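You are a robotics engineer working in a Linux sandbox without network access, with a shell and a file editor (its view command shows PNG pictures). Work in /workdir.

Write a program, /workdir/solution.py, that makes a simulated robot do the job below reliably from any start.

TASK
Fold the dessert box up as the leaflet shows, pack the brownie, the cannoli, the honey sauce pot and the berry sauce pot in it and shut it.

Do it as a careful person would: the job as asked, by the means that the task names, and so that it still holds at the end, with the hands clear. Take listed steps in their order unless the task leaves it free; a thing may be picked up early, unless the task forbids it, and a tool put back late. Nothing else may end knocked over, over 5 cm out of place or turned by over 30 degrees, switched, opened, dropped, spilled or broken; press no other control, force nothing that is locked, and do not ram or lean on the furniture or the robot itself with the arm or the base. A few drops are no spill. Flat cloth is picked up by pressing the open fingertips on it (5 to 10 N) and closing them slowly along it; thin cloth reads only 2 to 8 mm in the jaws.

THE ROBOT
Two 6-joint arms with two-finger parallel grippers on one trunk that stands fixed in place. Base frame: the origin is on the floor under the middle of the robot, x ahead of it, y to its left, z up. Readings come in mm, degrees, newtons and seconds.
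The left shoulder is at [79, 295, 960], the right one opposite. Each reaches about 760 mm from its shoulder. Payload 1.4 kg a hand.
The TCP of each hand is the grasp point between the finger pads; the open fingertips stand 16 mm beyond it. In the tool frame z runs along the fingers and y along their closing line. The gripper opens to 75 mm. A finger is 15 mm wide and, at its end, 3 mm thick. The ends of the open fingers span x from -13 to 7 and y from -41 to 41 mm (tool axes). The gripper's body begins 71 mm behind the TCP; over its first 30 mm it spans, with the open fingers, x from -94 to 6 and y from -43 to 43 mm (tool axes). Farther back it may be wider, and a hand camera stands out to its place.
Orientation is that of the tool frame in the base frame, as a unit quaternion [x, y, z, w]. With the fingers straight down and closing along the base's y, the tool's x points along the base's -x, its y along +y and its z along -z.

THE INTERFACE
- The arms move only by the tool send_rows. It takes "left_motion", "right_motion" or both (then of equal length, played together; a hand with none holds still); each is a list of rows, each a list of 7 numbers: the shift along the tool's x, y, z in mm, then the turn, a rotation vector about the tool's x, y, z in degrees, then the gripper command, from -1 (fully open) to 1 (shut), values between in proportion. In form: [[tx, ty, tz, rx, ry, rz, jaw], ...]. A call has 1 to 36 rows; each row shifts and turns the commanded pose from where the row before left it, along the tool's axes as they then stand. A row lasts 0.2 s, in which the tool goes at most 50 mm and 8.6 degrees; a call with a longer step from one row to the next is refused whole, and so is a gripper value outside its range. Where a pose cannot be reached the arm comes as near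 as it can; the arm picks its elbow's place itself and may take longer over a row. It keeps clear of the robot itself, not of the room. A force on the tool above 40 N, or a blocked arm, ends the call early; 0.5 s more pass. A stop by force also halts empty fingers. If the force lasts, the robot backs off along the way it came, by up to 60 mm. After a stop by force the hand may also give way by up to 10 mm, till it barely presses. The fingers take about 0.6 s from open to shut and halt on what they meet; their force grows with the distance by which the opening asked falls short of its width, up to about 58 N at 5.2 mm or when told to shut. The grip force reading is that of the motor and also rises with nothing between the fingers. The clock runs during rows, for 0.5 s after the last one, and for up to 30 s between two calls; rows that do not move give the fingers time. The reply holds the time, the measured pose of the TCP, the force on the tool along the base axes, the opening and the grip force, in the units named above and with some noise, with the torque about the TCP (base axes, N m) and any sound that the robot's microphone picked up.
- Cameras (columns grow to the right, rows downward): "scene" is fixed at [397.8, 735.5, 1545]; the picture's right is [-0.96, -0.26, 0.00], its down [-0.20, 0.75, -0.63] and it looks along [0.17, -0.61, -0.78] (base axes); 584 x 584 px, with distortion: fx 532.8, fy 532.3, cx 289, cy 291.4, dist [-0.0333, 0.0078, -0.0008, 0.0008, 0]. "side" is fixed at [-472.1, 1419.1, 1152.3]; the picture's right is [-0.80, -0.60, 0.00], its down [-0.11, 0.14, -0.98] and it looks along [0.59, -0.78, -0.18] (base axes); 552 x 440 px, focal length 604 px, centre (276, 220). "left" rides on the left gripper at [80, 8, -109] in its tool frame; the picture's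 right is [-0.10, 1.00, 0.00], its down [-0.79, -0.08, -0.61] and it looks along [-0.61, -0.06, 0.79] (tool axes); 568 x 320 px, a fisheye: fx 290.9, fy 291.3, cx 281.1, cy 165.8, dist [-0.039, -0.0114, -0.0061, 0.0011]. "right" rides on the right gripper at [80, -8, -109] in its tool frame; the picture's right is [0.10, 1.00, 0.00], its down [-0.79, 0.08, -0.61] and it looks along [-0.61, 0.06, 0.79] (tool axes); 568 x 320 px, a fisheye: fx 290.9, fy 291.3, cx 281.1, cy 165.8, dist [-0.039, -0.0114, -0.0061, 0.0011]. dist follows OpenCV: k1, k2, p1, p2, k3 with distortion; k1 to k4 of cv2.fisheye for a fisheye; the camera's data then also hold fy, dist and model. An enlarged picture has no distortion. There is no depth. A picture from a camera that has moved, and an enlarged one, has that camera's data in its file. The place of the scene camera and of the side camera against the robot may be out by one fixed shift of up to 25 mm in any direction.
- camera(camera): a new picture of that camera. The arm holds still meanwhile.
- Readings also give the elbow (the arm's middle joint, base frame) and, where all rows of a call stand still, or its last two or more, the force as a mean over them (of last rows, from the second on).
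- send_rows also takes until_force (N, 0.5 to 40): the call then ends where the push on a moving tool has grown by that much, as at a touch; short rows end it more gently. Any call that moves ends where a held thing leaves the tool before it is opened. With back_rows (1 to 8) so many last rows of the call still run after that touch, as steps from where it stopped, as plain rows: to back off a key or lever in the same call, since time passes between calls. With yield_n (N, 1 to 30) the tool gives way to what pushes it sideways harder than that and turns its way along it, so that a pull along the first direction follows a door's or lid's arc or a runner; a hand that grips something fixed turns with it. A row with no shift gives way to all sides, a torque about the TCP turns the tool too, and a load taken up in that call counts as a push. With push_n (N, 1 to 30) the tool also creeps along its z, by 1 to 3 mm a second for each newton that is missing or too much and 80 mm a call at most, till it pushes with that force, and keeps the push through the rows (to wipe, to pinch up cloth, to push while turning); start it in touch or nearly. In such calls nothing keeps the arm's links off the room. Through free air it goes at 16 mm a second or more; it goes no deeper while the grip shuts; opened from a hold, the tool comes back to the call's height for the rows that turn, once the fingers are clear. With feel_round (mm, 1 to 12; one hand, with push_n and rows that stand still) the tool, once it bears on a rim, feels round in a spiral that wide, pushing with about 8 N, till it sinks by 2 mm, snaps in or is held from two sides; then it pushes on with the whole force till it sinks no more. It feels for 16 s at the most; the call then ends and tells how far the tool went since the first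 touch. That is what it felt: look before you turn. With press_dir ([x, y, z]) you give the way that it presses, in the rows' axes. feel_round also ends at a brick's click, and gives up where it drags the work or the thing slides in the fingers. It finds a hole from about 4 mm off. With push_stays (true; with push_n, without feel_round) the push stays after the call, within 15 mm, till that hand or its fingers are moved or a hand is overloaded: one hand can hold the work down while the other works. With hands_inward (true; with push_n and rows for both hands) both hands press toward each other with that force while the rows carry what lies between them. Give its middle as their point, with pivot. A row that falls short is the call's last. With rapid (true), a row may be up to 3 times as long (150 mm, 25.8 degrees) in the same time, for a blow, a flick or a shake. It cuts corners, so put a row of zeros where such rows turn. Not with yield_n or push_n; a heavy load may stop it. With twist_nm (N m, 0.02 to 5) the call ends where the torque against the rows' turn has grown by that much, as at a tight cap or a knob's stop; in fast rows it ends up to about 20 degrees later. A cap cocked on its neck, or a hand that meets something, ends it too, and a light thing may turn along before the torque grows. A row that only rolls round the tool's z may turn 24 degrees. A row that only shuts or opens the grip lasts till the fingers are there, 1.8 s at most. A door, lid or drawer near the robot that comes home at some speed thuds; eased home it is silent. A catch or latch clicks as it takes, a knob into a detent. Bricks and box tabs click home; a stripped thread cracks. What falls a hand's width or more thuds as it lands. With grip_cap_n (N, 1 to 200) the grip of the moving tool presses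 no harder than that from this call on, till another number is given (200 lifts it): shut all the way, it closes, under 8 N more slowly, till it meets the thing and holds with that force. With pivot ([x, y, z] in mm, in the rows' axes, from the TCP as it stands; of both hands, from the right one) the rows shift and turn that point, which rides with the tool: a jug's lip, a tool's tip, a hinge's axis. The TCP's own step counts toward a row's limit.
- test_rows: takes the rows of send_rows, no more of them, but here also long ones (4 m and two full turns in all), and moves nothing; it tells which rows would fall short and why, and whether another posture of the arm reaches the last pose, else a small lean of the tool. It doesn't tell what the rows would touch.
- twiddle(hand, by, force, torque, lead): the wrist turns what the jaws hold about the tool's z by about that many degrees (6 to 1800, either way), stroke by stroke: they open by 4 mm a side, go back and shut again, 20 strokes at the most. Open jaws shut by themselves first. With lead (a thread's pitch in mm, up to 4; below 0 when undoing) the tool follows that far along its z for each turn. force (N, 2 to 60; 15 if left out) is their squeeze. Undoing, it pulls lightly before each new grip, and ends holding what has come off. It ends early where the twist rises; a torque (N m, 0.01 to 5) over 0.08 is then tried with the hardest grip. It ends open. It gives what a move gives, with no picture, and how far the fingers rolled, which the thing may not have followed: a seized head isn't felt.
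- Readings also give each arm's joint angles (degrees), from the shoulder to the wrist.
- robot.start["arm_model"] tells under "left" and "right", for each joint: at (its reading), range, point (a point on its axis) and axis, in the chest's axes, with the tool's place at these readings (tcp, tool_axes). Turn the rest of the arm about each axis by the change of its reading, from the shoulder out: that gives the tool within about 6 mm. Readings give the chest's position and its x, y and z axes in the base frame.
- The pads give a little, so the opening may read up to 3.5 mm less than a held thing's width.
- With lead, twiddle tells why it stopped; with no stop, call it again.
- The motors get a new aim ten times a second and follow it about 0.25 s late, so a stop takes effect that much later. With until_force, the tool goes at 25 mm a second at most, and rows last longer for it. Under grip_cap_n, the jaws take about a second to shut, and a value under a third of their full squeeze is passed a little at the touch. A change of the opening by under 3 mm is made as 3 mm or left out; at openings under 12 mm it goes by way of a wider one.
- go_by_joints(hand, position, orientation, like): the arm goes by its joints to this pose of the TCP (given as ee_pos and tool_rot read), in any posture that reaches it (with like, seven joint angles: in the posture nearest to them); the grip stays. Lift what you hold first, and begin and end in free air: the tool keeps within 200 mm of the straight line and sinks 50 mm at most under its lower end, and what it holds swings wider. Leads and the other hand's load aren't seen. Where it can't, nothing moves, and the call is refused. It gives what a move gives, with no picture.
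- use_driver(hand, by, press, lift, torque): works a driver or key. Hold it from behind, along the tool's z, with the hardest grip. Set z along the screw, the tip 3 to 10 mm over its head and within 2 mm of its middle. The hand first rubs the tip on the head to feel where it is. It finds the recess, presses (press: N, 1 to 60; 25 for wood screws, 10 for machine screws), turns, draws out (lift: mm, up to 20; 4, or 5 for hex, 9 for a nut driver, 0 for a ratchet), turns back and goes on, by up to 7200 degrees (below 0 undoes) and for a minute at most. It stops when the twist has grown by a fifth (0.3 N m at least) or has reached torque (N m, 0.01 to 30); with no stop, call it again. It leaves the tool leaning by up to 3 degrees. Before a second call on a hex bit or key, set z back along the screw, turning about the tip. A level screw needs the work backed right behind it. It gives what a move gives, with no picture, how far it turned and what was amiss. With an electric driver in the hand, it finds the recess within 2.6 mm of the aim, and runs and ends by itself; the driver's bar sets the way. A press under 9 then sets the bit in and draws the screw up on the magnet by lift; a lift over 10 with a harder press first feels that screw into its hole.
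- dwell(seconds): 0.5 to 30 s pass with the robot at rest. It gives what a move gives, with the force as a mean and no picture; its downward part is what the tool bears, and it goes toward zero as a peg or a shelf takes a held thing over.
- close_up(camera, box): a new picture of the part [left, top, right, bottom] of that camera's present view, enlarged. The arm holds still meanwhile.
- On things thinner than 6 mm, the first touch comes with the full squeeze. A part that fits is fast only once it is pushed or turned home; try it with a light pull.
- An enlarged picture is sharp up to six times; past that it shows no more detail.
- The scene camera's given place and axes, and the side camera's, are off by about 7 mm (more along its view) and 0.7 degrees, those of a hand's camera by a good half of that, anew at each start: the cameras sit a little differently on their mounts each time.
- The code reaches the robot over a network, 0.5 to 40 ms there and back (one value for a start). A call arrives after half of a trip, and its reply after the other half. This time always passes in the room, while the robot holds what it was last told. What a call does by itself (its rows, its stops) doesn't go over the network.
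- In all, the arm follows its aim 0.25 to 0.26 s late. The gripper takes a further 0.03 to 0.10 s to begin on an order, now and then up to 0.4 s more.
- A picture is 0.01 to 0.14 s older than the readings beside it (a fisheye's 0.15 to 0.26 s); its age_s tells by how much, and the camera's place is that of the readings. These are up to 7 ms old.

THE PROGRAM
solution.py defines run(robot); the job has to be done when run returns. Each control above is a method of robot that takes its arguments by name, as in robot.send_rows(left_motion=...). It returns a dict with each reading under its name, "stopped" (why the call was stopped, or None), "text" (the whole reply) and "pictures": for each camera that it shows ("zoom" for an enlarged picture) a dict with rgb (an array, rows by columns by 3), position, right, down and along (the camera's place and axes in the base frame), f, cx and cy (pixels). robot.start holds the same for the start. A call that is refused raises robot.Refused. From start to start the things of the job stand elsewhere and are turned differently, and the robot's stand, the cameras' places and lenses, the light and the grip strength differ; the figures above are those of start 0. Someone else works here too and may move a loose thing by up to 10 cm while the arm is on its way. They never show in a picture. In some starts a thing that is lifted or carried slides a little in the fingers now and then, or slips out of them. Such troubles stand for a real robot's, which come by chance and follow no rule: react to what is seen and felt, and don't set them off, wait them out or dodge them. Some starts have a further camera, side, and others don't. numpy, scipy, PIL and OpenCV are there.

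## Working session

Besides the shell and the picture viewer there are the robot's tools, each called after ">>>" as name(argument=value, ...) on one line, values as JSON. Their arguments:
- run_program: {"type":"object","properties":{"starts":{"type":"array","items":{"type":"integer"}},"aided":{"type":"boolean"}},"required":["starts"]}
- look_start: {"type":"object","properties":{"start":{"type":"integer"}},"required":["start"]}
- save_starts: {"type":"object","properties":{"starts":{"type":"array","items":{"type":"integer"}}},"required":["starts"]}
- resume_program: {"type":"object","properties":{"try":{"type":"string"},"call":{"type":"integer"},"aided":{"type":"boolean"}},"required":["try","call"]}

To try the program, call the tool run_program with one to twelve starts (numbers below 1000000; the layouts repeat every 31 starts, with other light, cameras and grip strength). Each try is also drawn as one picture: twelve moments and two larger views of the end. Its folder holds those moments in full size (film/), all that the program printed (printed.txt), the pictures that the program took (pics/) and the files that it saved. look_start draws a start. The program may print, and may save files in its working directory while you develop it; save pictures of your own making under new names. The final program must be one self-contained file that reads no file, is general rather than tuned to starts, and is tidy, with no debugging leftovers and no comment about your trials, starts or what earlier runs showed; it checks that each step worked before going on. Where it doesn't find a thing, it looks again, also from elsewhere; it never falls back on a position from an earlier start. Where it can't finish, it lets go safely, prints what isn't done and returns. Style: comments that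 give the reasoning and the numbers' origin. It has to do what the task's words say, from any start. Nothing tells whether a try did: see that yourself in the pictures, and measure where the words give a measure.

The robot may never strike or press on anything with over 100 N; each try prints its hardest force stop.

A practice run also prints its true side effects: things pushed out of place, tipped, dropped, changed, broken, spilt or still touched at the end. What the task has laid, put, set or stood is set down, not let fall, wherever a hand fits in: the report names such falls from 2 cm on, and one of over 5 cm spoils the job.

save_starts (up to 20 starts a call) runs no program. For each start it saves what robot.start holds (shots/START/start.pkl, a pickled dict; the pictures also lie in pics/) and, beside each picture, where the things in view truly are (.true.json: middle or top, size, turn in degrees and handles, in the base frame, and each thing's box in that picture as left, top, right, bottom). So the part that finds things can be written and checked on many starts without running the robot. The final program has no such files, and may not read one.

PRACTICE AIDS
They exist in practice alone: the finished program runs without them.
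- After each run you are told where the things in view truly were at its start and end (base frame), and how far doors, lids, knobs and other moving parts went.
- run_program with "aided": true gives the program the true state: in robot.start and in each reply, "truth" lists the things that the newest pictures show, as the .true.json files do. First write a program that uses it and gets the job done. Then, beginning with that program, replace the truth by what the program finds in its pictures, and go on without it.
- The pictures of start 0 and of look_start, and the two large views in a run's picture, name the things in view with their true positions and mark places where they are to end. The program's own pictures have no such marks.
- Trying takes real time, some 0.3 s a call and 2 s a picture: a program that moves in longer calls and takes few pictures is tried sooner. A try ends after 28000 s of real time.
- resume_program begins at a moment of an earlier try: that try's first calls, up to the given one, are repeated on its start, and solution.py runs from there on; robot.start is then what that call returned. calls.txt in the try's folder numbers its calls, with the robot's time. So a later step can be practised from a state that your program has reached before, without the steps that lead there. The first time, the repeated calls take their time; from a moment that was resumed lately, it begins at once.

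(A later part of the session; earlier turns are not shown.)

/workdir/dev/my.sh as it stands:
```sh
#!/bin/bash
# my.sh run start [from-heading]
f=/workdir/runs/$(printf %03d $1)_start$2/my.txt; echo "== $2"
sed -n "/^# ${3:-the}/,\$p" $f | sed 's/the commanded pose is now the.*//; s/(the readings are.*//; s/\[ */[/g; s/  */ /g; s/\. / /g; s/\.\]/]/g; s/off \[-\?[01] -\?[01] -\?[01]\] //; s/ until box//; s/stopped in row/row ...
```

```bash
cd /workdir && cat dev/c2_flat.py
```

```text
# ---------------------------------------------------------------- seeing the flat blank and the table

# Left half of the blank's cut outline; only the stretches with bare table beside them.
RIM = [[(-129.5, 11), (-129.5, 101)], [(-127.7, 103), (-126.5, 135.6), (-112.4, 160.8), (-70.3, 160.8)],
       [(-61.4, 171.3), (-59.4, 239.4), (-47.5, 239.4)], [(-18.8, 239.4), (18.8, 239.4)],
       [(47.5, 239.4), (59.4, 239.4), (61.4, 171.3)],
       [(70.3, 160.8), (112.4, 160.8), (126.5, 135.6), (127.7, 107)],
       [(139.6, 111.9), (151.5, 125.7), (168.3, 138.6), (185.1, 148), (226.7, 148), (249, 94)],
       [(256.4, 88.1), (292, 88.1)], [(314.8, 65.3), (314.8, 0)]]
CELL = 4        # side of a cell of the table's map
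GRID = np.stack([*np.mgrid[100:1000:CELL, -700:900:CELL], np.full((900 // CELL, 1600 // CELL), TABLE)], -1)


def rim_points(box):
    """Points along the outline on the card's upper face, and the outward direction at each."""
    points, normals = (np.vstack(v) for v in zip(*(edge_points(line, 6) for line in RIM)))
    points, normals = (np.vstack([v, v * [1, -1, 1]]) for v in (points + CARD / 2 * Z, normals))
    return box(points), normals @ box.R.T


def tint(colour):
    """How much bluer than red a colour is. The table has about 0.38 more of it than the card, in
    light and shade and whatever the camera's colour cast."""
    return np.log((colour[..., 2] + 5) / (colour[..., 0] + 5))


def sort_colours(colour, parting):
    """Which colours are those of the table, and which those of the card; `parting` is the tint between them."""
    red, green, blue = np.moveaxis(colour, -1, 0)
    bluer, greener = tint(colour) - parting, np.log((green + 5) / np.sqrt((red + 5) * (blue + 5)))
    plain = (green > 55) & (np.abs(greener) < 0.13)
    return plain & (bluer > 0), plain & (bluer < 0) & (bluer > -0.4)


def from_above(view, grid=GRID):
    """The picture as it falls on the cells of a map; black where it does not."""
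    pixels = view.project(grid)
    ahead = (grid - view.p) @ view.R[:, 2] > 0.4 * np.linalg.norm(grid - view.p, axis=2)
    return view.colours(pixels) * (view.inside(pixels) & ahead)[..., None]


def covered(box):
    """The cells of the table's map that lie under the box."""
    mask = np.zeros(GRID.shape[:2], np.uint8)
    for name, (*_, outline) in PANELS.items():
        corners = box.on(name, [(x, y, 0) for x, y in outline])
        cv2.fillPoly(mask, [np.int32((corners - GRID[0, 0])[:, 1::-1] / CELL * 16)], 1, shift=4)
    return mask


def find_blank(views):
    """The place where the blank's shape has most card inside it and most table round it."""
    cards, tables = np.zeros((2, *GRID.shape[:2]), np.float32)
    for colour in map(from_above, views):
        blue = tint(colour)[(colour[..., 1] > 90) & (tint(colour) > 0.12)]
        if len(blue) > 500:
            table, card = sort_colours(colour, np.median(blue) - 0.15)
            cards, tables = cards + (card & (colour[..., 1] > 130)), tables + table
    evidence, best = (cards - tables) / np.maximum(cards + tables, 1), (0, None)
    i, j, half = 112, 200, 90       # a cell in the middle of the map, and the blank's reach from it
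    for yaw in range(-180, 180, 3):
        shape = covered(Box((*GRID[i, j, :2], yaw)))[i - half:i + half + 1, j - half:j + half + 1]
        pattern = 3.0 * shape - 2.0 * cv2.dilate(shape, np.ones((13, 13), np.uint8))
        fit = cv2.filter2D(evidence, -1, pattern.astype(np.float32), borderType=cv2.BORDER_CONSTANT)
        if fit.max() > best[0]:
            best = fit.max(), Box((*GRID.reshape(-1, 3)[fit.argmax(), :2], yaw))
    return best[1]


def blank_moved(box, before, after):
    """Whether card and table have changed places round the blank between two pictures of one camera."""
    change = np.abs(tint(from_above(before)) - tint(from_above(after))) > 0.2
    change = cv2.morphologyEx(np.uint8(change), cv2.MORPH_OPEN, np.ones((3, 3), np.uint8))
    return (change * cv2.dilate(covered(box), np.ones((11, 11), np.uint8))).sum() * CELL ** 2 > 3500


def find_rim(view, points, normals, reach):
    """Look across each model point for the step from pale card to the bluer table."""
    pixels = view.project(points)
    along = view.project(points + cross(normals, Z)) - pixels
    across = along[:, ::-1] * [-1, 1] / np.linalg.norm(along, axis=1)[:, None]
    across *= np.sign((across * (view.project(points + normals) - pixels)).sum(1))[:, None]
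    s = np.arange(-reach - 2, reach + 2.01, 0.5)
    colour = view.colours(pixels[:, None] + across[:, None] * s[:, None])
    inner, outer = colour[:, :-8], colour[:, 8:]
    step = (colour[:, 2:-6, 0] - colour[:, 6:-2, 0]) * (
        (inner.min(-1) > 70) & (tint(inner) < 0.2) & (tint(outer) > np.maximum(tint(inner) + 0.12, 0.05)))
    i, k = np.arange(len(points)), np.clip(step.argmax(1), 1, step.shape[1] - 2)
    a, b, c = step[i, k - 1], step[i, k], step[i, k + 1]
    fine = np.where((a > 0) & (c > 0), 0.25 * (a - c) / (a - 2 * b + c - 1e-6), 0)
    found = pixels + across * (s[4:-4][k] + np.clip(fine, -0.5, 0.5))[:, None]
    return found, across, (b > 15) & view.inside(pixels, 4)


def fit_camera(view, box, reaches=(25, 16, 8, 4, 3), doubt=(10, 4)):
    """Move the camera till the blank's outline lies on the picture; keeps the points that agree."""
    points, normals = rim_points(box)
    p0, R0, x = view.p, view.R, np.zeros(6)
    for reach in reaches:
        found, across, ok = find_rim(view, points, normals, reach)

        def misses(x):
            pixels = view.project(points[ok], (p0 + x[:3], turn(x[3:]) @ R0))
            return np.r_[((pixels - found[ok]) * across[ok]).sum(1), x / np.repeat(doubt, 3)]
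        fit = least_squares(misses, x, loss='cauchy', f_scale=max(0.5, reach / 5))
        x = fit.x
        view.p, view.R = p0 + x[:3], turn(x[3:]) @ R0
    seen = ok.sum()
    ok[ok] = np.abs(fit.fun[:-6]) < 1
    if ok.sum() < max(40, 0.8 * seen):
        view.p, view.R = p0, R0
        return False
    view.rim = box.local(points[ok]), found[ok], across[ok]
    view.parting = np.median(tint(view.colours(found[ok] - 5 * across[ok])) + tint(view.colours(found[ok] + 5 * across[ok]))) / 2
    return True


def calibrate(arm, views, box):
    """Find the arm's errors from its pictures of the blank; returns what is left, in pixels."""
    def misses(errors):
        out = [errors / ERRORS]
        for view in views:
            points, found, across = view.rim
            miss = ((view.project(box(points), camera_place(view, errors)) - found) * across).sum(1)
            out.append(miss * np.sqrt(12 / len(miss)))     # play in the joints: a picture is worth 12 points
        return np.concatenate(out)
    fit = least_squares(misses, arm.errors, x_scale=ERRORS)
    arm.errors = fit.x
    return np.sqrt((fit.fun[len(ERRORS):] ** 2).sum() / 12 / len(views))


class Table:
    """Where the table is bare, and where its near edge runs."""

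    def __init__(self, blue, box):
        blue = cv2.morphologyEx(blue.astype(np.uint8), cv2.MORPH_OPEN, np.ones((3, 3), np.uint8))
        near = np.abs(GRID[0, :, 1] - box.p[1]) < 450
        self.edge = np.percentile(GRID[blue[:, near & blue.any(0)].argmax(0), 0, 0], 25)
        free = blue | cv2.dilate(covered(box), np.ones((5, 5), np.uint8)) | (GRID[..., 0] < self.edge + 12)
        # Specks that are too small to be things are glare.
        taken = cv2.morphologyEx(1 - free.astype(np.uint8), cv2.MORPH_OPEN, np.ones((5, 5), np.uint8))
        self.field = CELL * (cv2.distanceTransform(1 - taken, cv2.DIST_L2, 5) - cv2.distanceTransform(taken, cv2.DIST_L2, 5))

    def clearance(self, points):
        """Distance of points from the other things. These count as high as the board (14) at their
        rim, and as the board with its load (38) from 15 mm farther in."""
        beside = map_coordinates(self.field, ((points - GRID[0, 0])[:, :2] / CELL).T, order=1, mode='nearest')
        steps = [(beside + inset, points[:, 2] - TABLE - height) for inset, height in ((0, 14), (15, 38))]
        return np.min([np.where(up > 0, np.hypot(np.maximum(d, 0), up), d) for d, up in steps], 0)

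    def room_for(self, box):
        """Clearance of the box from the other things; its floor may jut 15 mm over the edge."""
        corners = box([(x, y, 0) for x, y in PANELS['floor'][3]])
        return min(self.clearance(box.outline()).min(), corners[:, 0].min() - self.edge + 35)
```

```bash
cd /workdir && for s in 36 38 39 41 42 44 47; do dev/my.sh 71 $s "the right wall"; done
```

```text
== 36
# the right wall
 site (420,215,-4) 1/128 n60
 16 approach (377,147,52) off(1,-1,0) rbe=-48 
 17 release (422,209,-3) off(2,-6,1) F=58 rbe=-59[-44] rw=3 
 19 arrange (424,208,-4) off(5,-7,-1) 
 20 attempt (425,208,-4) off(0,0,0) B=83 rbe=88 h1 call 182 t357
 21 attempt (425,208,-4) off(0,0,0) rfe=83 h1 call 199 t385
 22 attempt (435,231,0) off(12,23,4) rfe=110 rO=47 rI=5 rw=22 call 214 t415
 23 fold_side (435,231,0) off(0,-1,0) rfe=108 rbe=87 rw=41 h2 
 site (450,255,-16) 12/96 n35
 24 arrange (444,245,-16) off(-5,-9,-1) rfe=102[83] 
 25 attempt (451,263,-13) off(12,20,4) rO=49 rI=5 call 244 t472
 26 fold_side (451,263,-13) off(0,0,0) rfe=107 rbe=87 h1 
 27 attempt (459,279,-8) off(12,17,4) rO=52 rI=-1 call 265 t505
 28 fold_side (459,279,-8) off(0,0,0) rfe=105 rbe=87 h1 
 29 attempt (463,294,-5) off(9,16,3) rfe=91 rO=52 rI=-2 call 286 t538
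 30 fold_side (463,294,-5) off(0,0,0) rfe=92 rbe=88 lead2
 site (435,255,-22) 13/99 n46
 31 arrange (441,258,-20) off(6,3,1) 
 32 attempt (451,276,-16) off(14,19,4) rO=53 rI=-3 call 312 t588
 33 fold_side (451,276,-17) off(0,0,0) rfe=89 rbe=87 h1 
 34 attempt (459,293,-13) off(13,18,4) rO=54 rI=-5 call 333 t622
 35 fold_side (459,293,-13) off(0,-1,0) rfe=91 rbe=88 lead1
 36 attempt (465,311,-9) off(12,19,4) rO=54 rI=-5 call 354 t650
 37 fold_side (466,310,-8) off(0,0,0) rfe=92 rbe=88 lead2
 38 attempt (470,328,-5) off(11,19,4) rO=48 rI=6 call 375 t679
 39 fold_side (470,328,-5) off(0,0,0) rfe=92 rbe=88 lead2
 site (450,255,-16) 12/96 n49
 40 arrange (455,259,-15) off(5,5,1) 
 41 attempt (461,277,-11) off(13,19,4) rO=49 rI=4 call 401 t732
 42 fold_side (461,277,-11) off(0,0,0) rfe=90 rbe=88 h1 
 43 attempt (466,294,-8) off(12,18,4) rO=49 rI=4 call 422 t765
 44 fold_side (466,294,-8) off(0,0,0) rfe=90 rbe=88 lead3
STOPPED the right wall has not locked
 45 release (465,291,-10) off(-1,-3,-1) F=59 
== 38
# the right wall
 site (420,215,-4) 5/68 n60
 17 release (411,213,-3) off(-9,-1,0) F=65 
 19 arrange (412,211,-4) off(-7,-4,0) 
 20 attempt (412,211,-4) off(0,0,0) B=84 rbe=95 call 206 t426
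 21 attempt (412,211,-4) off(0,0,0) rfe=88 call 219 t452
 22 attempt (422,234,0) off(13,20,3) rO=46 rI=8[1] rw=18[42] call 234 t480
 23 fold_side (422,234,-1) off(0,0,0) rfe=86 rbe=94 rw=42 h2 
 24 attempt (423,250,1) off(9,15,3) rO=53 rI=-3 call 259 t519
 25 fold_side (424,250,1) off(0,0,0) rfe=86 rbe=94 h1 
 [lift_side -0]
 26 attempt (423,264,3) off(8,13,2) rO=46 rI=11[0] call 280 t564
 27 fold_side (423,264,3) off(0,0,0) rfe=87 rbe=94 h2 
 [lift_side -1]
 28 attempt (421,278,5) off(7,13,2) rO=46 rI=11[1] call 305 t610
 29 fold_side (422,277,5) off(0,0,0) rfe=86 rbe=94 h2 
 [lift_side -2]
 30 attempt (419,291,7) off(6,15,2) rO=46 rI=9[0] call 330 t657
 31 fold_side (419,291,7) off(0,0,0) rfe=89 rbe=94 h2 
 [lift_side -1]
 32 attempt (413,302,8) off(3,11,1) rO=53 rI=-3 call 355 t705
 33 fold_side (414,301,8) off(0,0,0) rfe=86 rbe=94 h2 
 site (450,255,-22) 11/91 n46
 34 arrange (453,259,-22) off(4,4,0) 
 35 attempt (463,283,-18) off(19,24,5) rfe=97[90] rO=48 rI=6 call 385 t766
 36 fold_side (463,283,-18) off(0,0,0) rfe=91 rbe=94 h1 
 37 attempt (472,305,-15) off(16,22,5) rfe=108 rO=49 rI=5 call 406 t799
 38 fold_side (472,305,-15) off(0,0,0) rfe=109 rbe=94 lead3
 39 attempt (480,325,-12) off(15,23,4) rfe=90 rO=48 rI=6 call 427 t827
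 40 fold_side (480,325,-12) off(0,0,0) rfe=90 rbe=94 lead1
 41 attempt (488,347,-9) off(15,24,4) rO=49 rI=6 call 448 t856
 42 fold_side (488,347,-9) off(0,0,0) rfe=90 rbe=94 lead1
STOPPED the right wall has not locked
 43 release (483,344,-12) off(-4,-3,-3) F=64 
== 39
# the right wall
 site (420,215,-4) 6/122 n60
 21 release (417,214,-3) off(-2,0,0) F=63 B=95 h1 
 23 arrange (418,213,-4) off(-2,-2,0) 
 24 attempt (416,213,-5) off(-1,0,-1) B=84 rbe=94 h1 call 231 t438
 25 attempt (417,213,-4) off(0,0,0) rfe=84 h1 call 248 t465
 26 attempt (423,237,-2) off(13,24,2) rO=44 rI=10[0] rw=23[39] h1 call 267 t501
 27 fold_side (423,237,-2) off(0,0,0) rfe=82[88] rbe=95 rI=12[0] rw=38 h1 
 28 attempt (423,254,0) off(15,21,4) rO=43 rI=15[0] rw=54 h1 call 292 t540
 29 fold_side (423,254,0) off(0,0,0) rfe=79[90] rbe=93 rI=16[0] h1 
 [lift_side -0]
 30 attempt (422,271,2) off(11,20,3) rfe=76[90] rO=44 rI=13[-0] h1 call 317 t586
 31 fold_side (422,271,2) off(1,0,0) rfe=81[90] rbe=95 rI=13[-0] h1 
 32 attempt (419,286,4) off(10,20,3) rfe=80[90] rO=44 rI=13[0] h1 call 342 t630
 33 fold_side (419,286,4) off(0,0,0) rfe=76[90] rbe=95 rI=13[0] lead1
 34 attempt (413,299,5) off(9,18,2) rfe=75[90] rO=45 rI=11[-0] call 363 t667
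 35 fold_side (413,299,5) off(0,0,0) rfe=80[90] rbe=95 rI=10[-0] lead0
 36 attempt (409,314,7) off(10,20,3) rfe=78[90] rO=45 rI=10[-0] call 384 t698
 37 fold_side (409,313,7) off(0,0,0) rfe=78[90] rbe=98 rI=10[-0] lead1
 38 attempt (405,327,8) off(7,20,3) rfe=76[90] rO=46 rI=8[-0] call 405 t731
 39 fold_side (406,328,8) off(1,0,0) rfe=74[90] rbe=98 lead1
 40 attempt (420,332,12) off(14,4,3) rfe=92 rO=39 lead0 call 428 t765
 41 attempt (411,343,13) off(5,18,2) rfe=79[90] rO=48 rI=3 call 443 t801
 42 fold_side (411,343,13) off(0,0,0) rfe=76[90] rbe=98 lead3
 43 attempt (404,355,14) off(6,19,2) rfe=77[90] rO=46 rI=8[-1] call 464 t833
 44 fold_side (405,355,14) off(0,0,0) rfe=75[90] rbe=98 lead3
STOPPED the right wall has not locked
 45 release (403,353,12) off(-2,-2,-2) F=62 rfe=86 
== 41
# the right wall
 site (420,215,-4) 19/139 n2
 27 release (413,221,0) off(-6,7,4) F=67 B=80 lfe=0[-24] 
 28 approach (414,221,0) off(0,-1,0) lfe=0[-24] 
 29 arrange (418,214,-4) off(-2,-1,0) lfe=0[-14] 
 30 attempt (418,214,-4) off(0,0,0) lfe=0[-15] rbe=84 h1 call 277 t501
 31 attempt (417,214,-4) off(0,0,0) lfe=0[-15] rfe=81 h1 call 293 t528
 32 attempt (414,217,-4) off(0,0,0) lfe=0[-15] rO=44 rI=50 call 308 t558
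 site (485,10,-1) -0/43 n60
 33 arrange (485,14,0) off(1,5,0) lfe=0[-13] 
 [roll_side -12]
 !! 318 roll_side row 14 (right hand): the held thing left the tool; 
 !! 319 roll_side row 6 (right hand): the held thing left the tool; 
 !! 324 roll_side heard: click, click
 34 attempt (491,16,0) off(5,2,0) lid=-2 lfe=0[-14] rO=90 rI=180 call 328 t605
# the left wall
 35 release (492,15,0) off(2,-1,0) lfe=0[-20] 
 37 arrange (493,13,0) off(2,-4,1) 
 38 attempt (493,12,0) off(0,0,0) lid=0[-9] lbe=96 h1 call 361 t656
 39 attempt (493,12,0) off(0,0,0) lid=0[-9] lfe=82 h1 call 378 t682
 40 attempt (498,5,1) off(1,-1,0) lO=45 lI=57 call 393 t708
 !! 400 roll_side heard: click, click
 41 attempt (509,-4,-1) off(10,-10,-3) lO=90 lI=180 call 404 t728
# leaning the lid back
 42 attempt (509,-4,-1) off(0,0,0) lid=-4 call 414 t745
 43 attempt (509,-4,-1) off(0,0,0) lid=-4 call 424 t760
 44 attempt (509,-4,-1) off(0,0,0) lid=-5 call 434 t775
 45 attempt (509,-4,-1) off(0,0,0) lid=-5 call 444 t791
 46 attempt (509,-4,-1) off(0,0,0) lid=-5 call 454 t806
 47 attempt (509,-4,-1) off(0,0,0) lid=-5 call 464 t822
STOPPED it did not take in 6 tries
 48 release (511,-5,-1) off(2,-1,0) 
== 42
# the right wall
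 site (420,215,-4) 15/81 n2
 15 release (428,211,-3) off(8,-4,0) F=61 B=90 
 17 arrange (424,203,-6) off(4,-12,-2) 
 18 attempt (424,204,-5) off(1,1,0) rbe=-40 h1 call 168 t318
 19 attempt (424,205,-5) off(0,1,0) rbe=-40 h1 call 185 t354
 20 attempt (424,206,-5) off(0,1,0) rbe=-39 h1 call 202 t389
 21 attempt (424,206,-5) off(0,1,0) rbe=-36 h1 call 219 t426
 22 attempt (423,207,-5) off(0,1,0) rbe=88 h1 call 236 t462
 23 attempt (423,207,-5) off(0,0,0) rfe=78 call 250 t486
 24 attempt (419,208,-6) off(0,1,0) rfe=98[88] rO=45 rI=49 call 265 t514
 !! 270 roll_side row 17 (right hand): the held thing left the tool; 
 !! 276 roll_side heard: click, click
 25 attempt (422,212,-5) off(3,4,1) rO=90 rI=180 call 280 t540
# the left wall
 site (410,90,4) 19/86 n5
 26 release (422,211,-6) off(-1,0,-1) 
 28 arrange (408,88,4) off(-2,-2,1) 
 29 attempt (406,85,5) off(-2,-2,1) lbe=91 h1 call 313 t594
 30 attempt (406,85,6) off(0,-1,0) lfe=100 h1 call 330 t622
 31 attempt (412,79,6) off(3,-2,0) lO=46 lI=58 call 345 t647
 !! 350 roll_side row 13 (left hand): the held thing left the tool; 
 !! 351 roll_side row 7 (left hand): the held thing left the tool; 
 !! 354 roll_side heard: click, click
 32 attempt (420,70,3) off(8,-9,-3) lO=90 lI=180 call 358 t671
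# leaning the lid back
 33 attempt (420,70,3) off(0,0,0) lid=-15 call 369 t689
# packing the brownie
 34 release (421,68,2) off(1,-2,0) 
 spot 35 honey scene 0.68 NO [-132 -76 0] 
 spot 35 brown scene 0.62 [-3 -1 0] -2
 spot 35 canno scene 0.47 NO [-5 -12 0] 2
 spot 35 berry scene 0.10 NO [59 278 -12] 
 spot 36 honey right 0.72 NO [-6 1 0] 
 spot 36 canno right 0.48 NO [-4 4 0] 6
 spot 36 berry right 0.64 [-7 4 0] 
 spot 37 honey right 0.86 [-5 2 0] 
 spot 37 canno right 0.46 NO [-25 15 0] -4
 spot 38 canno right 0.26 NO [354 179 0] 88
 spot 39 canno right 0.88 [-5 1 0] 0
 spot 40 brown right 0.88 [-10 6 0] -4
 spot 41 brown right 0.82 [-10 5 0] 0
 42 attempt (421,68,2) off(0,0,0) call 411 t750
# packing the cannoli
 spot 43 canno right 0.85 [-6 2 0] 0
 spot 44 canno right 0.82 [-3 2 0] 0
 45 attempt (421,68,2) off(0,0,0) call 438 t786
# packing the honey sauce pot
 spot 46 honey right 0.94 [-4 -0 0] 
 spot 47 honey right 0.93 [-3 -0 0] 
 48 attempt (421,68,2) off(0,0,0) call 464 t821
# packing the berry sauce pot
 spot 49 berry right 0.95 [-5 1 0] 
 spot 50 berry right 0.95 [-2 2 0] 
 !! 478 travel row 16 (right hand): the held thing left the tool; 
 51 attempt (421,68,2) off(0,0,0) call 485 t854
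 spot 52 berry scene 0.09 NO [199 61 -3] 
 spot 53 berry right 0.17 NO [132 -29 9] 
 spot 54 berry right 0.40 NO [72 -51 9] 
 spot 55 berry right 0.26 NO [-26 -62 9] 
 spot 56 berry right 0.46 NO [203 -9 9] 
 spot 57 berry right 0.54 NO [248 11 -3] 
 spot 58 berry right 0.38 NO [274 -27 9] 
trying again: not in sight: berry sauce pot
 59 attempt (421,68,3) off(0,0,0) call 502 t878
 spot 60 berry scene 0.12 NO [175 77 -3] 
 spot 61 berry right 0.34 NO [279 -253 9] 
 spot 62 berry right 0.04 NO [293 -6 -3] 
 spot 63 berry right 0.26 NO [-24 -64 9] 
 spot 64 berry right 0.47 NO [205 -7 9] 
 spot 65 berry right 0.55 NO [248 10 -3] 
 spot 66 berry right 0.31 NO [290 -60 9] 
trying again: not in sight: berry sauce pot
 67 attempt (421,68,3) off(0,0,0) call 519 t901
 spot 68 berry scene 0.14 NO [173 79 -3] 
 spot 69 berry right 0.21 NO [132 -37 9] 
 spot 70 berry right 0.39 NO [72 -51 9] 
 spot 71 berry right 0.25 NO [-24 -64 9] 
 spot 72 berry right 0.46 NO [206 -7 9] 
 spot 73 berry right 0.55 NO [252 15 -3] 
 spot 74 berry right 0.34 NO [274 -35 9] 
trying again: not in sight: berry sauce pot
 75 attempt (421,68,3) off(0,0,0) call 536 t924
 spot 76 berry scene 0.10 NO [200 66 -3] 
 spot 77 berry right 0.33 NO [286 -254 9] 
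 spot 78 berry right 0.03 NO [295 -6 -3] 
 spot 79 berry right 0.26 NO [-26 -62 9] 
 spot 80 berry right 0.46 NO [205 -6 9] 
 spot 81 berry right 0.54 NO [251 14 -3] 
 spot 82 berry right 0.28 NO [286 -63 9] 
trying again: not in sight: berry sauce pot
 83 attempt (421,68,3) off(0,0,0) call 553 t947
 spot 84 berry scene 0.10 NO [179 75 -3] 
 spot 85 berry right 0.33 NO [286 -254 9] 
 spot 86 berry right 0.06 NO [313 -8 -3] 
 spot 87 berry right 0.27 NO [-24 -62 9] 
 spot 88 berry right 0.46 NO [205 -5 9] 
 spot 89 berry right 0.55 NO [253 13 -3] 
 spot 90 berry right 0.32 NO [275 -36 9] 
trying again: not in sight: berry sauce pot
 91 attempt (421,68,3) off(0,0,0) call 570 t970
STOPPED it did not take in 6 tries
== 44
# the right wall
 site (420,275,-4) 10/116 n38
 15 release (422,270,-2) off(2,-4,1) F=59 B=84 
 17 arrange (422,262,-5) off(3,-12,-2) 
 !! 175 fold_ear row 6 (right hand): the arm was blocked; 
 18 attempt (421,268,-5) off(-1,6,0) B=102 rbe=2 h1 call 184 t347
 19 arrange (422,270,-5) off(1,2,0) 
 !! 191 fold_ear row 6 (right hand): the arm was blocked; 
 20 attempt (419,270,-7) off(-3,0,-2) rbe=4 h1 call 200 t374
 21 arrange (418,270,-8) off(-1,0,-1) 
 !! 207 fold_ear row 6 (right hand): the arm was blocked; 
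 22 attempt (415,269,-9) off(-3,-1,-2) rbe=2 h1 call 216 t400
 23 arrange (413,269,-10) off(-1,1,-1) 
 !! 223 fold_ear row 6 (right hand): the arm was blocked; 
 24 attempt (411,269,-12) off(-2,-1,-2) rbe=4 h1 call 232 t427
 25 arrange (410,269,-13) off(-1,1,-1) 
 !! 239 fold_ear row 6 (right hand): the arm was blocked; 
 26 attempt (408,268,-14) off(-2,-1,-1) rbe=4 h1 call 248 t454
 site (390,275,2) 16/89 n38
 27 arrange (397,275,0) off(7,0,-1) 
 !! 258 fold_ear row 6 (right hand): the arm was blocked; 
 28 attempt (395,276,0) off(-1,2,0) rbe=6 h1 call 267 t497
 29 arrange (395,278,0) off(0,1,0) 
 !! 275 fold_ear row 6 (right hand): the arm was blocked; 
 30 attempt (392,277,-2) off(-3,-1,-2) rbe=5 h1 call 284 t524
 31 arrange (391,276,-3) off(-1,0,-1) 
 !! 291 fold_ear row 6 (right hand): the arm was blocked; 
 32 attempt (388,276,-4) off(-3,-1,-2) rbe=9 h1 call 300 t550
 33 arrange (387,276,-5) off(-1,0,-1) 
 !! 307 fold_ear row 6 (right hand): the arm was blocked; 
 34 attempt (385,275,-7) off(-2,-1,-2) rbe=7 h1 call 316 t576
 35 arrange (383,276,-7) off(-2,0,-1) 
 !! 323 fold_ear row 6 (right hand): the arm was blocked; 
 36 attempt (382,275,-9) off(-1,0,-1) rbe=8 h1 call 332 t604
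 site (435,255,-10) 13/103 n13
 37 arrange (435,258,-10) off(1,4,0) 
 !! 341 fold_ear row 6 (right hand): the arm was blocked; 
 38 attempt (434,258,-10) off(-1,-1,0) rbe=22 h1 call 350 t639
 39 arrange (433,259,-11) off(-1,1,-1) 
 !! 357 fold_ear row 6 (right hand): the arm was blocked; 
 40 attempt (432,259,-12) off(-1,0,-1) rbe=26 h1 call 366 t665
STOPPED the right wall has not locked
 41 release (430,255,-14) off(-1,-3,-2) F=60 
== 47
# the right wall
 site (420,215,-4) 7/34 n56
 18 approach (397,152,51) off(3,2,0) B=133 lid=11 tuck=78[71] lw=13[0] rbe=-37 rw=7[0] 
trying again: the pinch on the front wall is 0 mm wide
 19 attempt (451,192,46) off(58,42,-5) rbe=-53 h1 WIDE call 194 t380
 site (405,215,-4) 8/39 n41
 21 release (404,209,-4) off(-1,-6,0) F=62 B=95 
 23 arrange (403,205,-5) off(-1,-9,-2) 
 24 attempt (403,206,-5) off(0,1,0) rbe=92 h1 call 233 t469
 25 attempt (403,207,-5) off(0,0,0) rfe=90 call 246 t492
 26 attempt (408,231,-3) off(11,23,3) rfe=100 rO=51 rI=1 rw=2[40] call 261 t520
 27 fold_side (408,230,-3) off(1,-1,0) rfe=101 rbe=90 rw=16[40] h1 
 28 attempt (409,246,-1) off(13,18,3) rO=47 rI=9[0] rw=11[57] call 282 t557
 29 fold_side (409,245,-1) off(0,-1,0) rfe=85 rbe=91 rw=29[57] h1 
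 30 attempt (409,262,0) off(11,20,3) rO=58 rI=-12[0] rw=58 call 303 t594
 31 fold_side (410,261,0) off(1,-1,0) rfe=85 rbe=91 h2 
 32 attempt (412,278,3) off(12,20,3) rO=46 rI=11[0] call 328 t635
 33 fold_side (412,277,3) off(0,-1,0) rfe=89 rbe=92 rI=12[0] h1 
 34 attempt (411,292,4) off(6,17,2) rO=53 rI=-1 call 349 t675
 35 fold_side (412,291,4) off(1,-1,0) rfe=84[90] rbe=92 h1 
 36 attempt (411,306,6) off(9,19,3) rO=53 rI=-1 call 370 t715
 37 fold_side (411,305,6) off(1,-1,0) rfe=85 rbe=92 h1 
 38 attempt (408,320,7) off(7,18,2) rO=53 rI=-0 call 391 t756
 39 fold_side (408,319,7) off(0,-1,0) rfe=92 rbe=93 lead2
 site (450,255,-22) 13/103 n38
 40 arrange (448,255,-22) off(-1,1,-1) 
 41 attempt (451,269,-22) off(13,15,3) rO=52 rI=0 call 417 t806
 42 fold_side (452,268,-21) off(1,-1,0) rfe=86 rbe=91 h2 
 43 attempt (458,289,-19) off(16,22,4) rfe=99[89] rO=52 rI=-1 call 442 t846
 44 fold_side (458,289,-19) off(0,0,0) rfe=101[89] rbe=92 lead2
STOPPED the right wall has not locked
 45 release (454,287,-22) off(-4,-2,-2) F=63 rfe=89 h1 
```

```bash
cd /workdir && for s in 36 38 39 41 42 44 47; do echo == $s; sed '/^# the right wall/,$d' runs/071_start$s/my.txt | sed 's/the commanded pose is now the.*//; s/(the readings are.*//; s/\[ */[/g; s/  */ /g; s/stopped in row/row/' | grep -v '^trying again: row' | cut -c1-140; done
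```

```text
== 36
# finding the blank
found [407.9 158.7 0.9] T [0.8 -8.3 -0.1] edge 240.0 ['scene', 'side'] cpu 3
 3 attempt (408,158,0) off(1,-1,0) call 36 t56
# the front wall
trying again: the front wall has not come up
 5 attempt (406,159,1) off(-2,2,0) F=0 call 51 t82
 7 attempt (393,167,2) off(1,2,1) F=90 call 69 t114
# the tuck flap
 site (385,146,50) 12/60 n2
 8 release (405,171,12) off(15,9,-2) F=61 
 10 release (390,147,49) off(6,1,-1) F=61 
 12 attempt (384,151,49) off(-6,4,1) tuck=69 call 110 t188
# the back wall
 14 raise_back (379,148,52) off(-5,-3,2) B=42 tuck=66 
 15 attempt (377,148,52) off(-2,0,1) F=49 B=105 lbe=-46 rbe=-59[-45] h1 call 141 t250
== 38
# finding the blank
trying again: the blank has been moved
found [426.7 236.2 -11.2] T [6.4 2.3 -0.2] edge 296.0 ['scene', 'side'] cpu 3
 5 attempt (426,236,-11) off(0,1,0) call 67 t106
# the front wall
 !! 90 curl row 8 (left hand): the held thing left the tool; 
 7 attempt (415,222,-14) off(1,3,-1) F=90 call 95 t167
# the tuck flap
 site (400,146,50) 11/19 n12
 !! 100 let_go row 2 (left hand): the force on the tool passed its limit at 40 N 
 8 attempt (415,129,47) off(16,-16,-3) F=70 tuck=-0 call 104 t192
 site (415,166,50) 12/34 n4
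 10 release (415,162,49) off(0,-3,-1) F=70 
 12 attempt (405,165,48) off(-10,3,-1) tuck=67 call 143 t270
# the back wall
 14 raise_back (404,167,49) off(-1,1,1) B=42 tuck=66 
 15 attempt (400,164,51) off(-4,-2,2) F=55 B=105 lbe=-47 rbe=-49 call 171 t332
== 39
# finding the blank
trying again: the blank has been moved
found [326.7 141. 29.2] T [-16.2 0.2 0.2] edge 176.0 ['scene', 'side'] cpu 3
 5 attempt (326,141,29) off(0,0,0) call 67 t110
# the front wall
 !! 81 curl row 4 (left hand): the held thing left the tool; 
 7 attempt (327,139,27) off(4,-1,0) F=90 call 89 t153
# the tuck flap
 8 release (348,150,29) off(21,12,1) F=63 
 !! 100 curl row 3 (left hand): the force on the tool passed its limit at 40 N 
 10 attempt (348,150,29) off(0,0,0) tuck=1 call 104 t169
 12 attempt (347,146,29) off(-1,-4,1) tuck=1 call 119 t191
 14 attempt (341,142,30) off(-6,-5,1) tuck=1 call 133 t213
 16 attempt (319,162,25) off(-22,21,-5) tuck=69 call 159 t271
# the back wall
 18 raise_back (315,162,26) off(-4,-1,1) B=43 tuck=63 
 19 attempt (309,158,28) off(-6,-4,2) F=49 B=107 lbe=-47 rbe=-39 call 187 t330
== 41
# finding the blank
found [316. 196.7 27.8] T [-13.5 -4.6 -0.2] edge 176.0 ['scene', 'side'] cpu 3
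 3 attempt (316,196,27) off(0,0,0) call 36 t53
# the front wall
trying again: the front wall has not come up
 5 attempt (327,201,29) off(12,4,2) F=0 call 51 t79
 7 attempt (322,197,27) off(1,3,0) F=90 call 69 t112
# the tuck flap
 8 release (330,198,29) off(8,1,1) F=61 
 10 attempt (320,195,29) off(-10,-3,0) tuck=1 call 87 t138
 12 attempt (307,190,29) off(-13,-5,0) tuck=1 call 101 t160
 !! 107 curl row 3 (left hand): the force on the tool passed its limit at 40 N 
 14 attempt (307,190,29) off(0,0,0) tuck=1 call 111 t170
 16 attempt (297,189,29) off(-10,-2,0) tuck=12 call 126 t192
 18 attempt (289,191,28) off(-8,3,-1) tuck=68 call 149 t239
# the back wall
 20 raise_back (284,190,30) off(-5,-2,1) B=43 tuck=62 
 21 attempt (284,186,30) off(0,-4,0) B=91 lbe=-21 rbe=-18 h2 WIDE lead0 call 186 t322
 23 attempt (284,186,30) off(0,0,0) B=91 lbe=-30 rbe=-23[-30?] h2 WIDE call 212 t377
 25 attempt (284,186,30) off(0,0,0) B=92 lbe=-33 rbe=-28 h2 call 238 t428
== 42
# finding the blank
found [439.8 218.4 7.8] T [-3.7 -7.4 -0.2] edge 284.0 ['scene', 'side'] cpu 3
 3 attempt (439,219,7) off(0,1,0) call 36 t55
# the front wall
 5 attempt (433,222,7) off(4,-2,0) F=90 call 60 t104
# the tuck flap
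 site (400,146,44) 15/24 n5
 6 release (435,212,14) off(10,9,-2) F=63 
 8 release (400,141,43) off(0,-4,-1) F=64 
 10 attempt (398,141,43) off(-1,0,0) tuck=70 call 101 t183
# the back wall
 12 raise_back (394,140,45) off(-4,-1,2) B=42 tuck=63 
 13 attempt (390,137,47) off(-4,-4,2) B=100 lbe=-46 rbe=-46 call 128 t243
== 44
# finding the blank
trying again: the right arm is not calibrated
found [372.5 218.1 -2.1] T [-22.8 4.1 -0.1] edge 268.0 ['scene', 'side'] cpu 3
 3 attempt (372,218,-2) off(0,0,0) call 53 t82
# the front wall
 5 attempt (412,216,-1) off(8,-2,1) F=90 call 74 t124
# the tuck flap
 site (385,146,50) 12/32 n2
 6 release (423,203,10) off(18,5,-1) F=59 
 8 release (385,151,50) off(0,6,1) F=60 
 10 attempt (383,155,51) off(-2,4,1) tuck=73 call 116 t203
# the back wall
 12 raise_back (379,152,52) off(-4,-3,1) B=44 tuck=64 
 13 attempt (377,152,53) off(-3,0,1) B=104 lbe=-47 rbe=-44 h1 lead5 call 149 t268
== 47
# finding the blank
trying again: the blank has been moved
found [444.1 204.3 -11.5] T [-5. 1.8 0.5] edge 284.0 ['scene', 'side'] cpu 3
 5 attempt (444,204,-11) off(0,0,0) call 67 t108
# the front wall
 !! 84 curl row 12 (left hand): the held thing left the tool; 
 7 attempt (425,191,-14) off(-6,0,-1) F=90 call 89 t152
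# the tuck flap
 site (400,146,44) 15/25 n5
 8 release (415,152,42) off(15,7,-1) F=53 
 [raise_flap -5]
 10 attempt (409,141,42) off(-5,-11,0) tuck=-0 call 111 t192
 site (400,146,50) 11/31 n5
 12 release (407,151,49) off(7,5,-1) F=69 
 14 attempt (400,153,48) off(-7,2,-1) tuck=70 call 146 t263
# the back wall
 16 raise_back (396,152,49) off(-4,-1,1) B=42 tuck=64 
 17 attempt (393,150,51) off(-3,-2,2) F=55 B=107 lbe=-47 rbe=-53[-44] h1 lead4 call 177 t326
```

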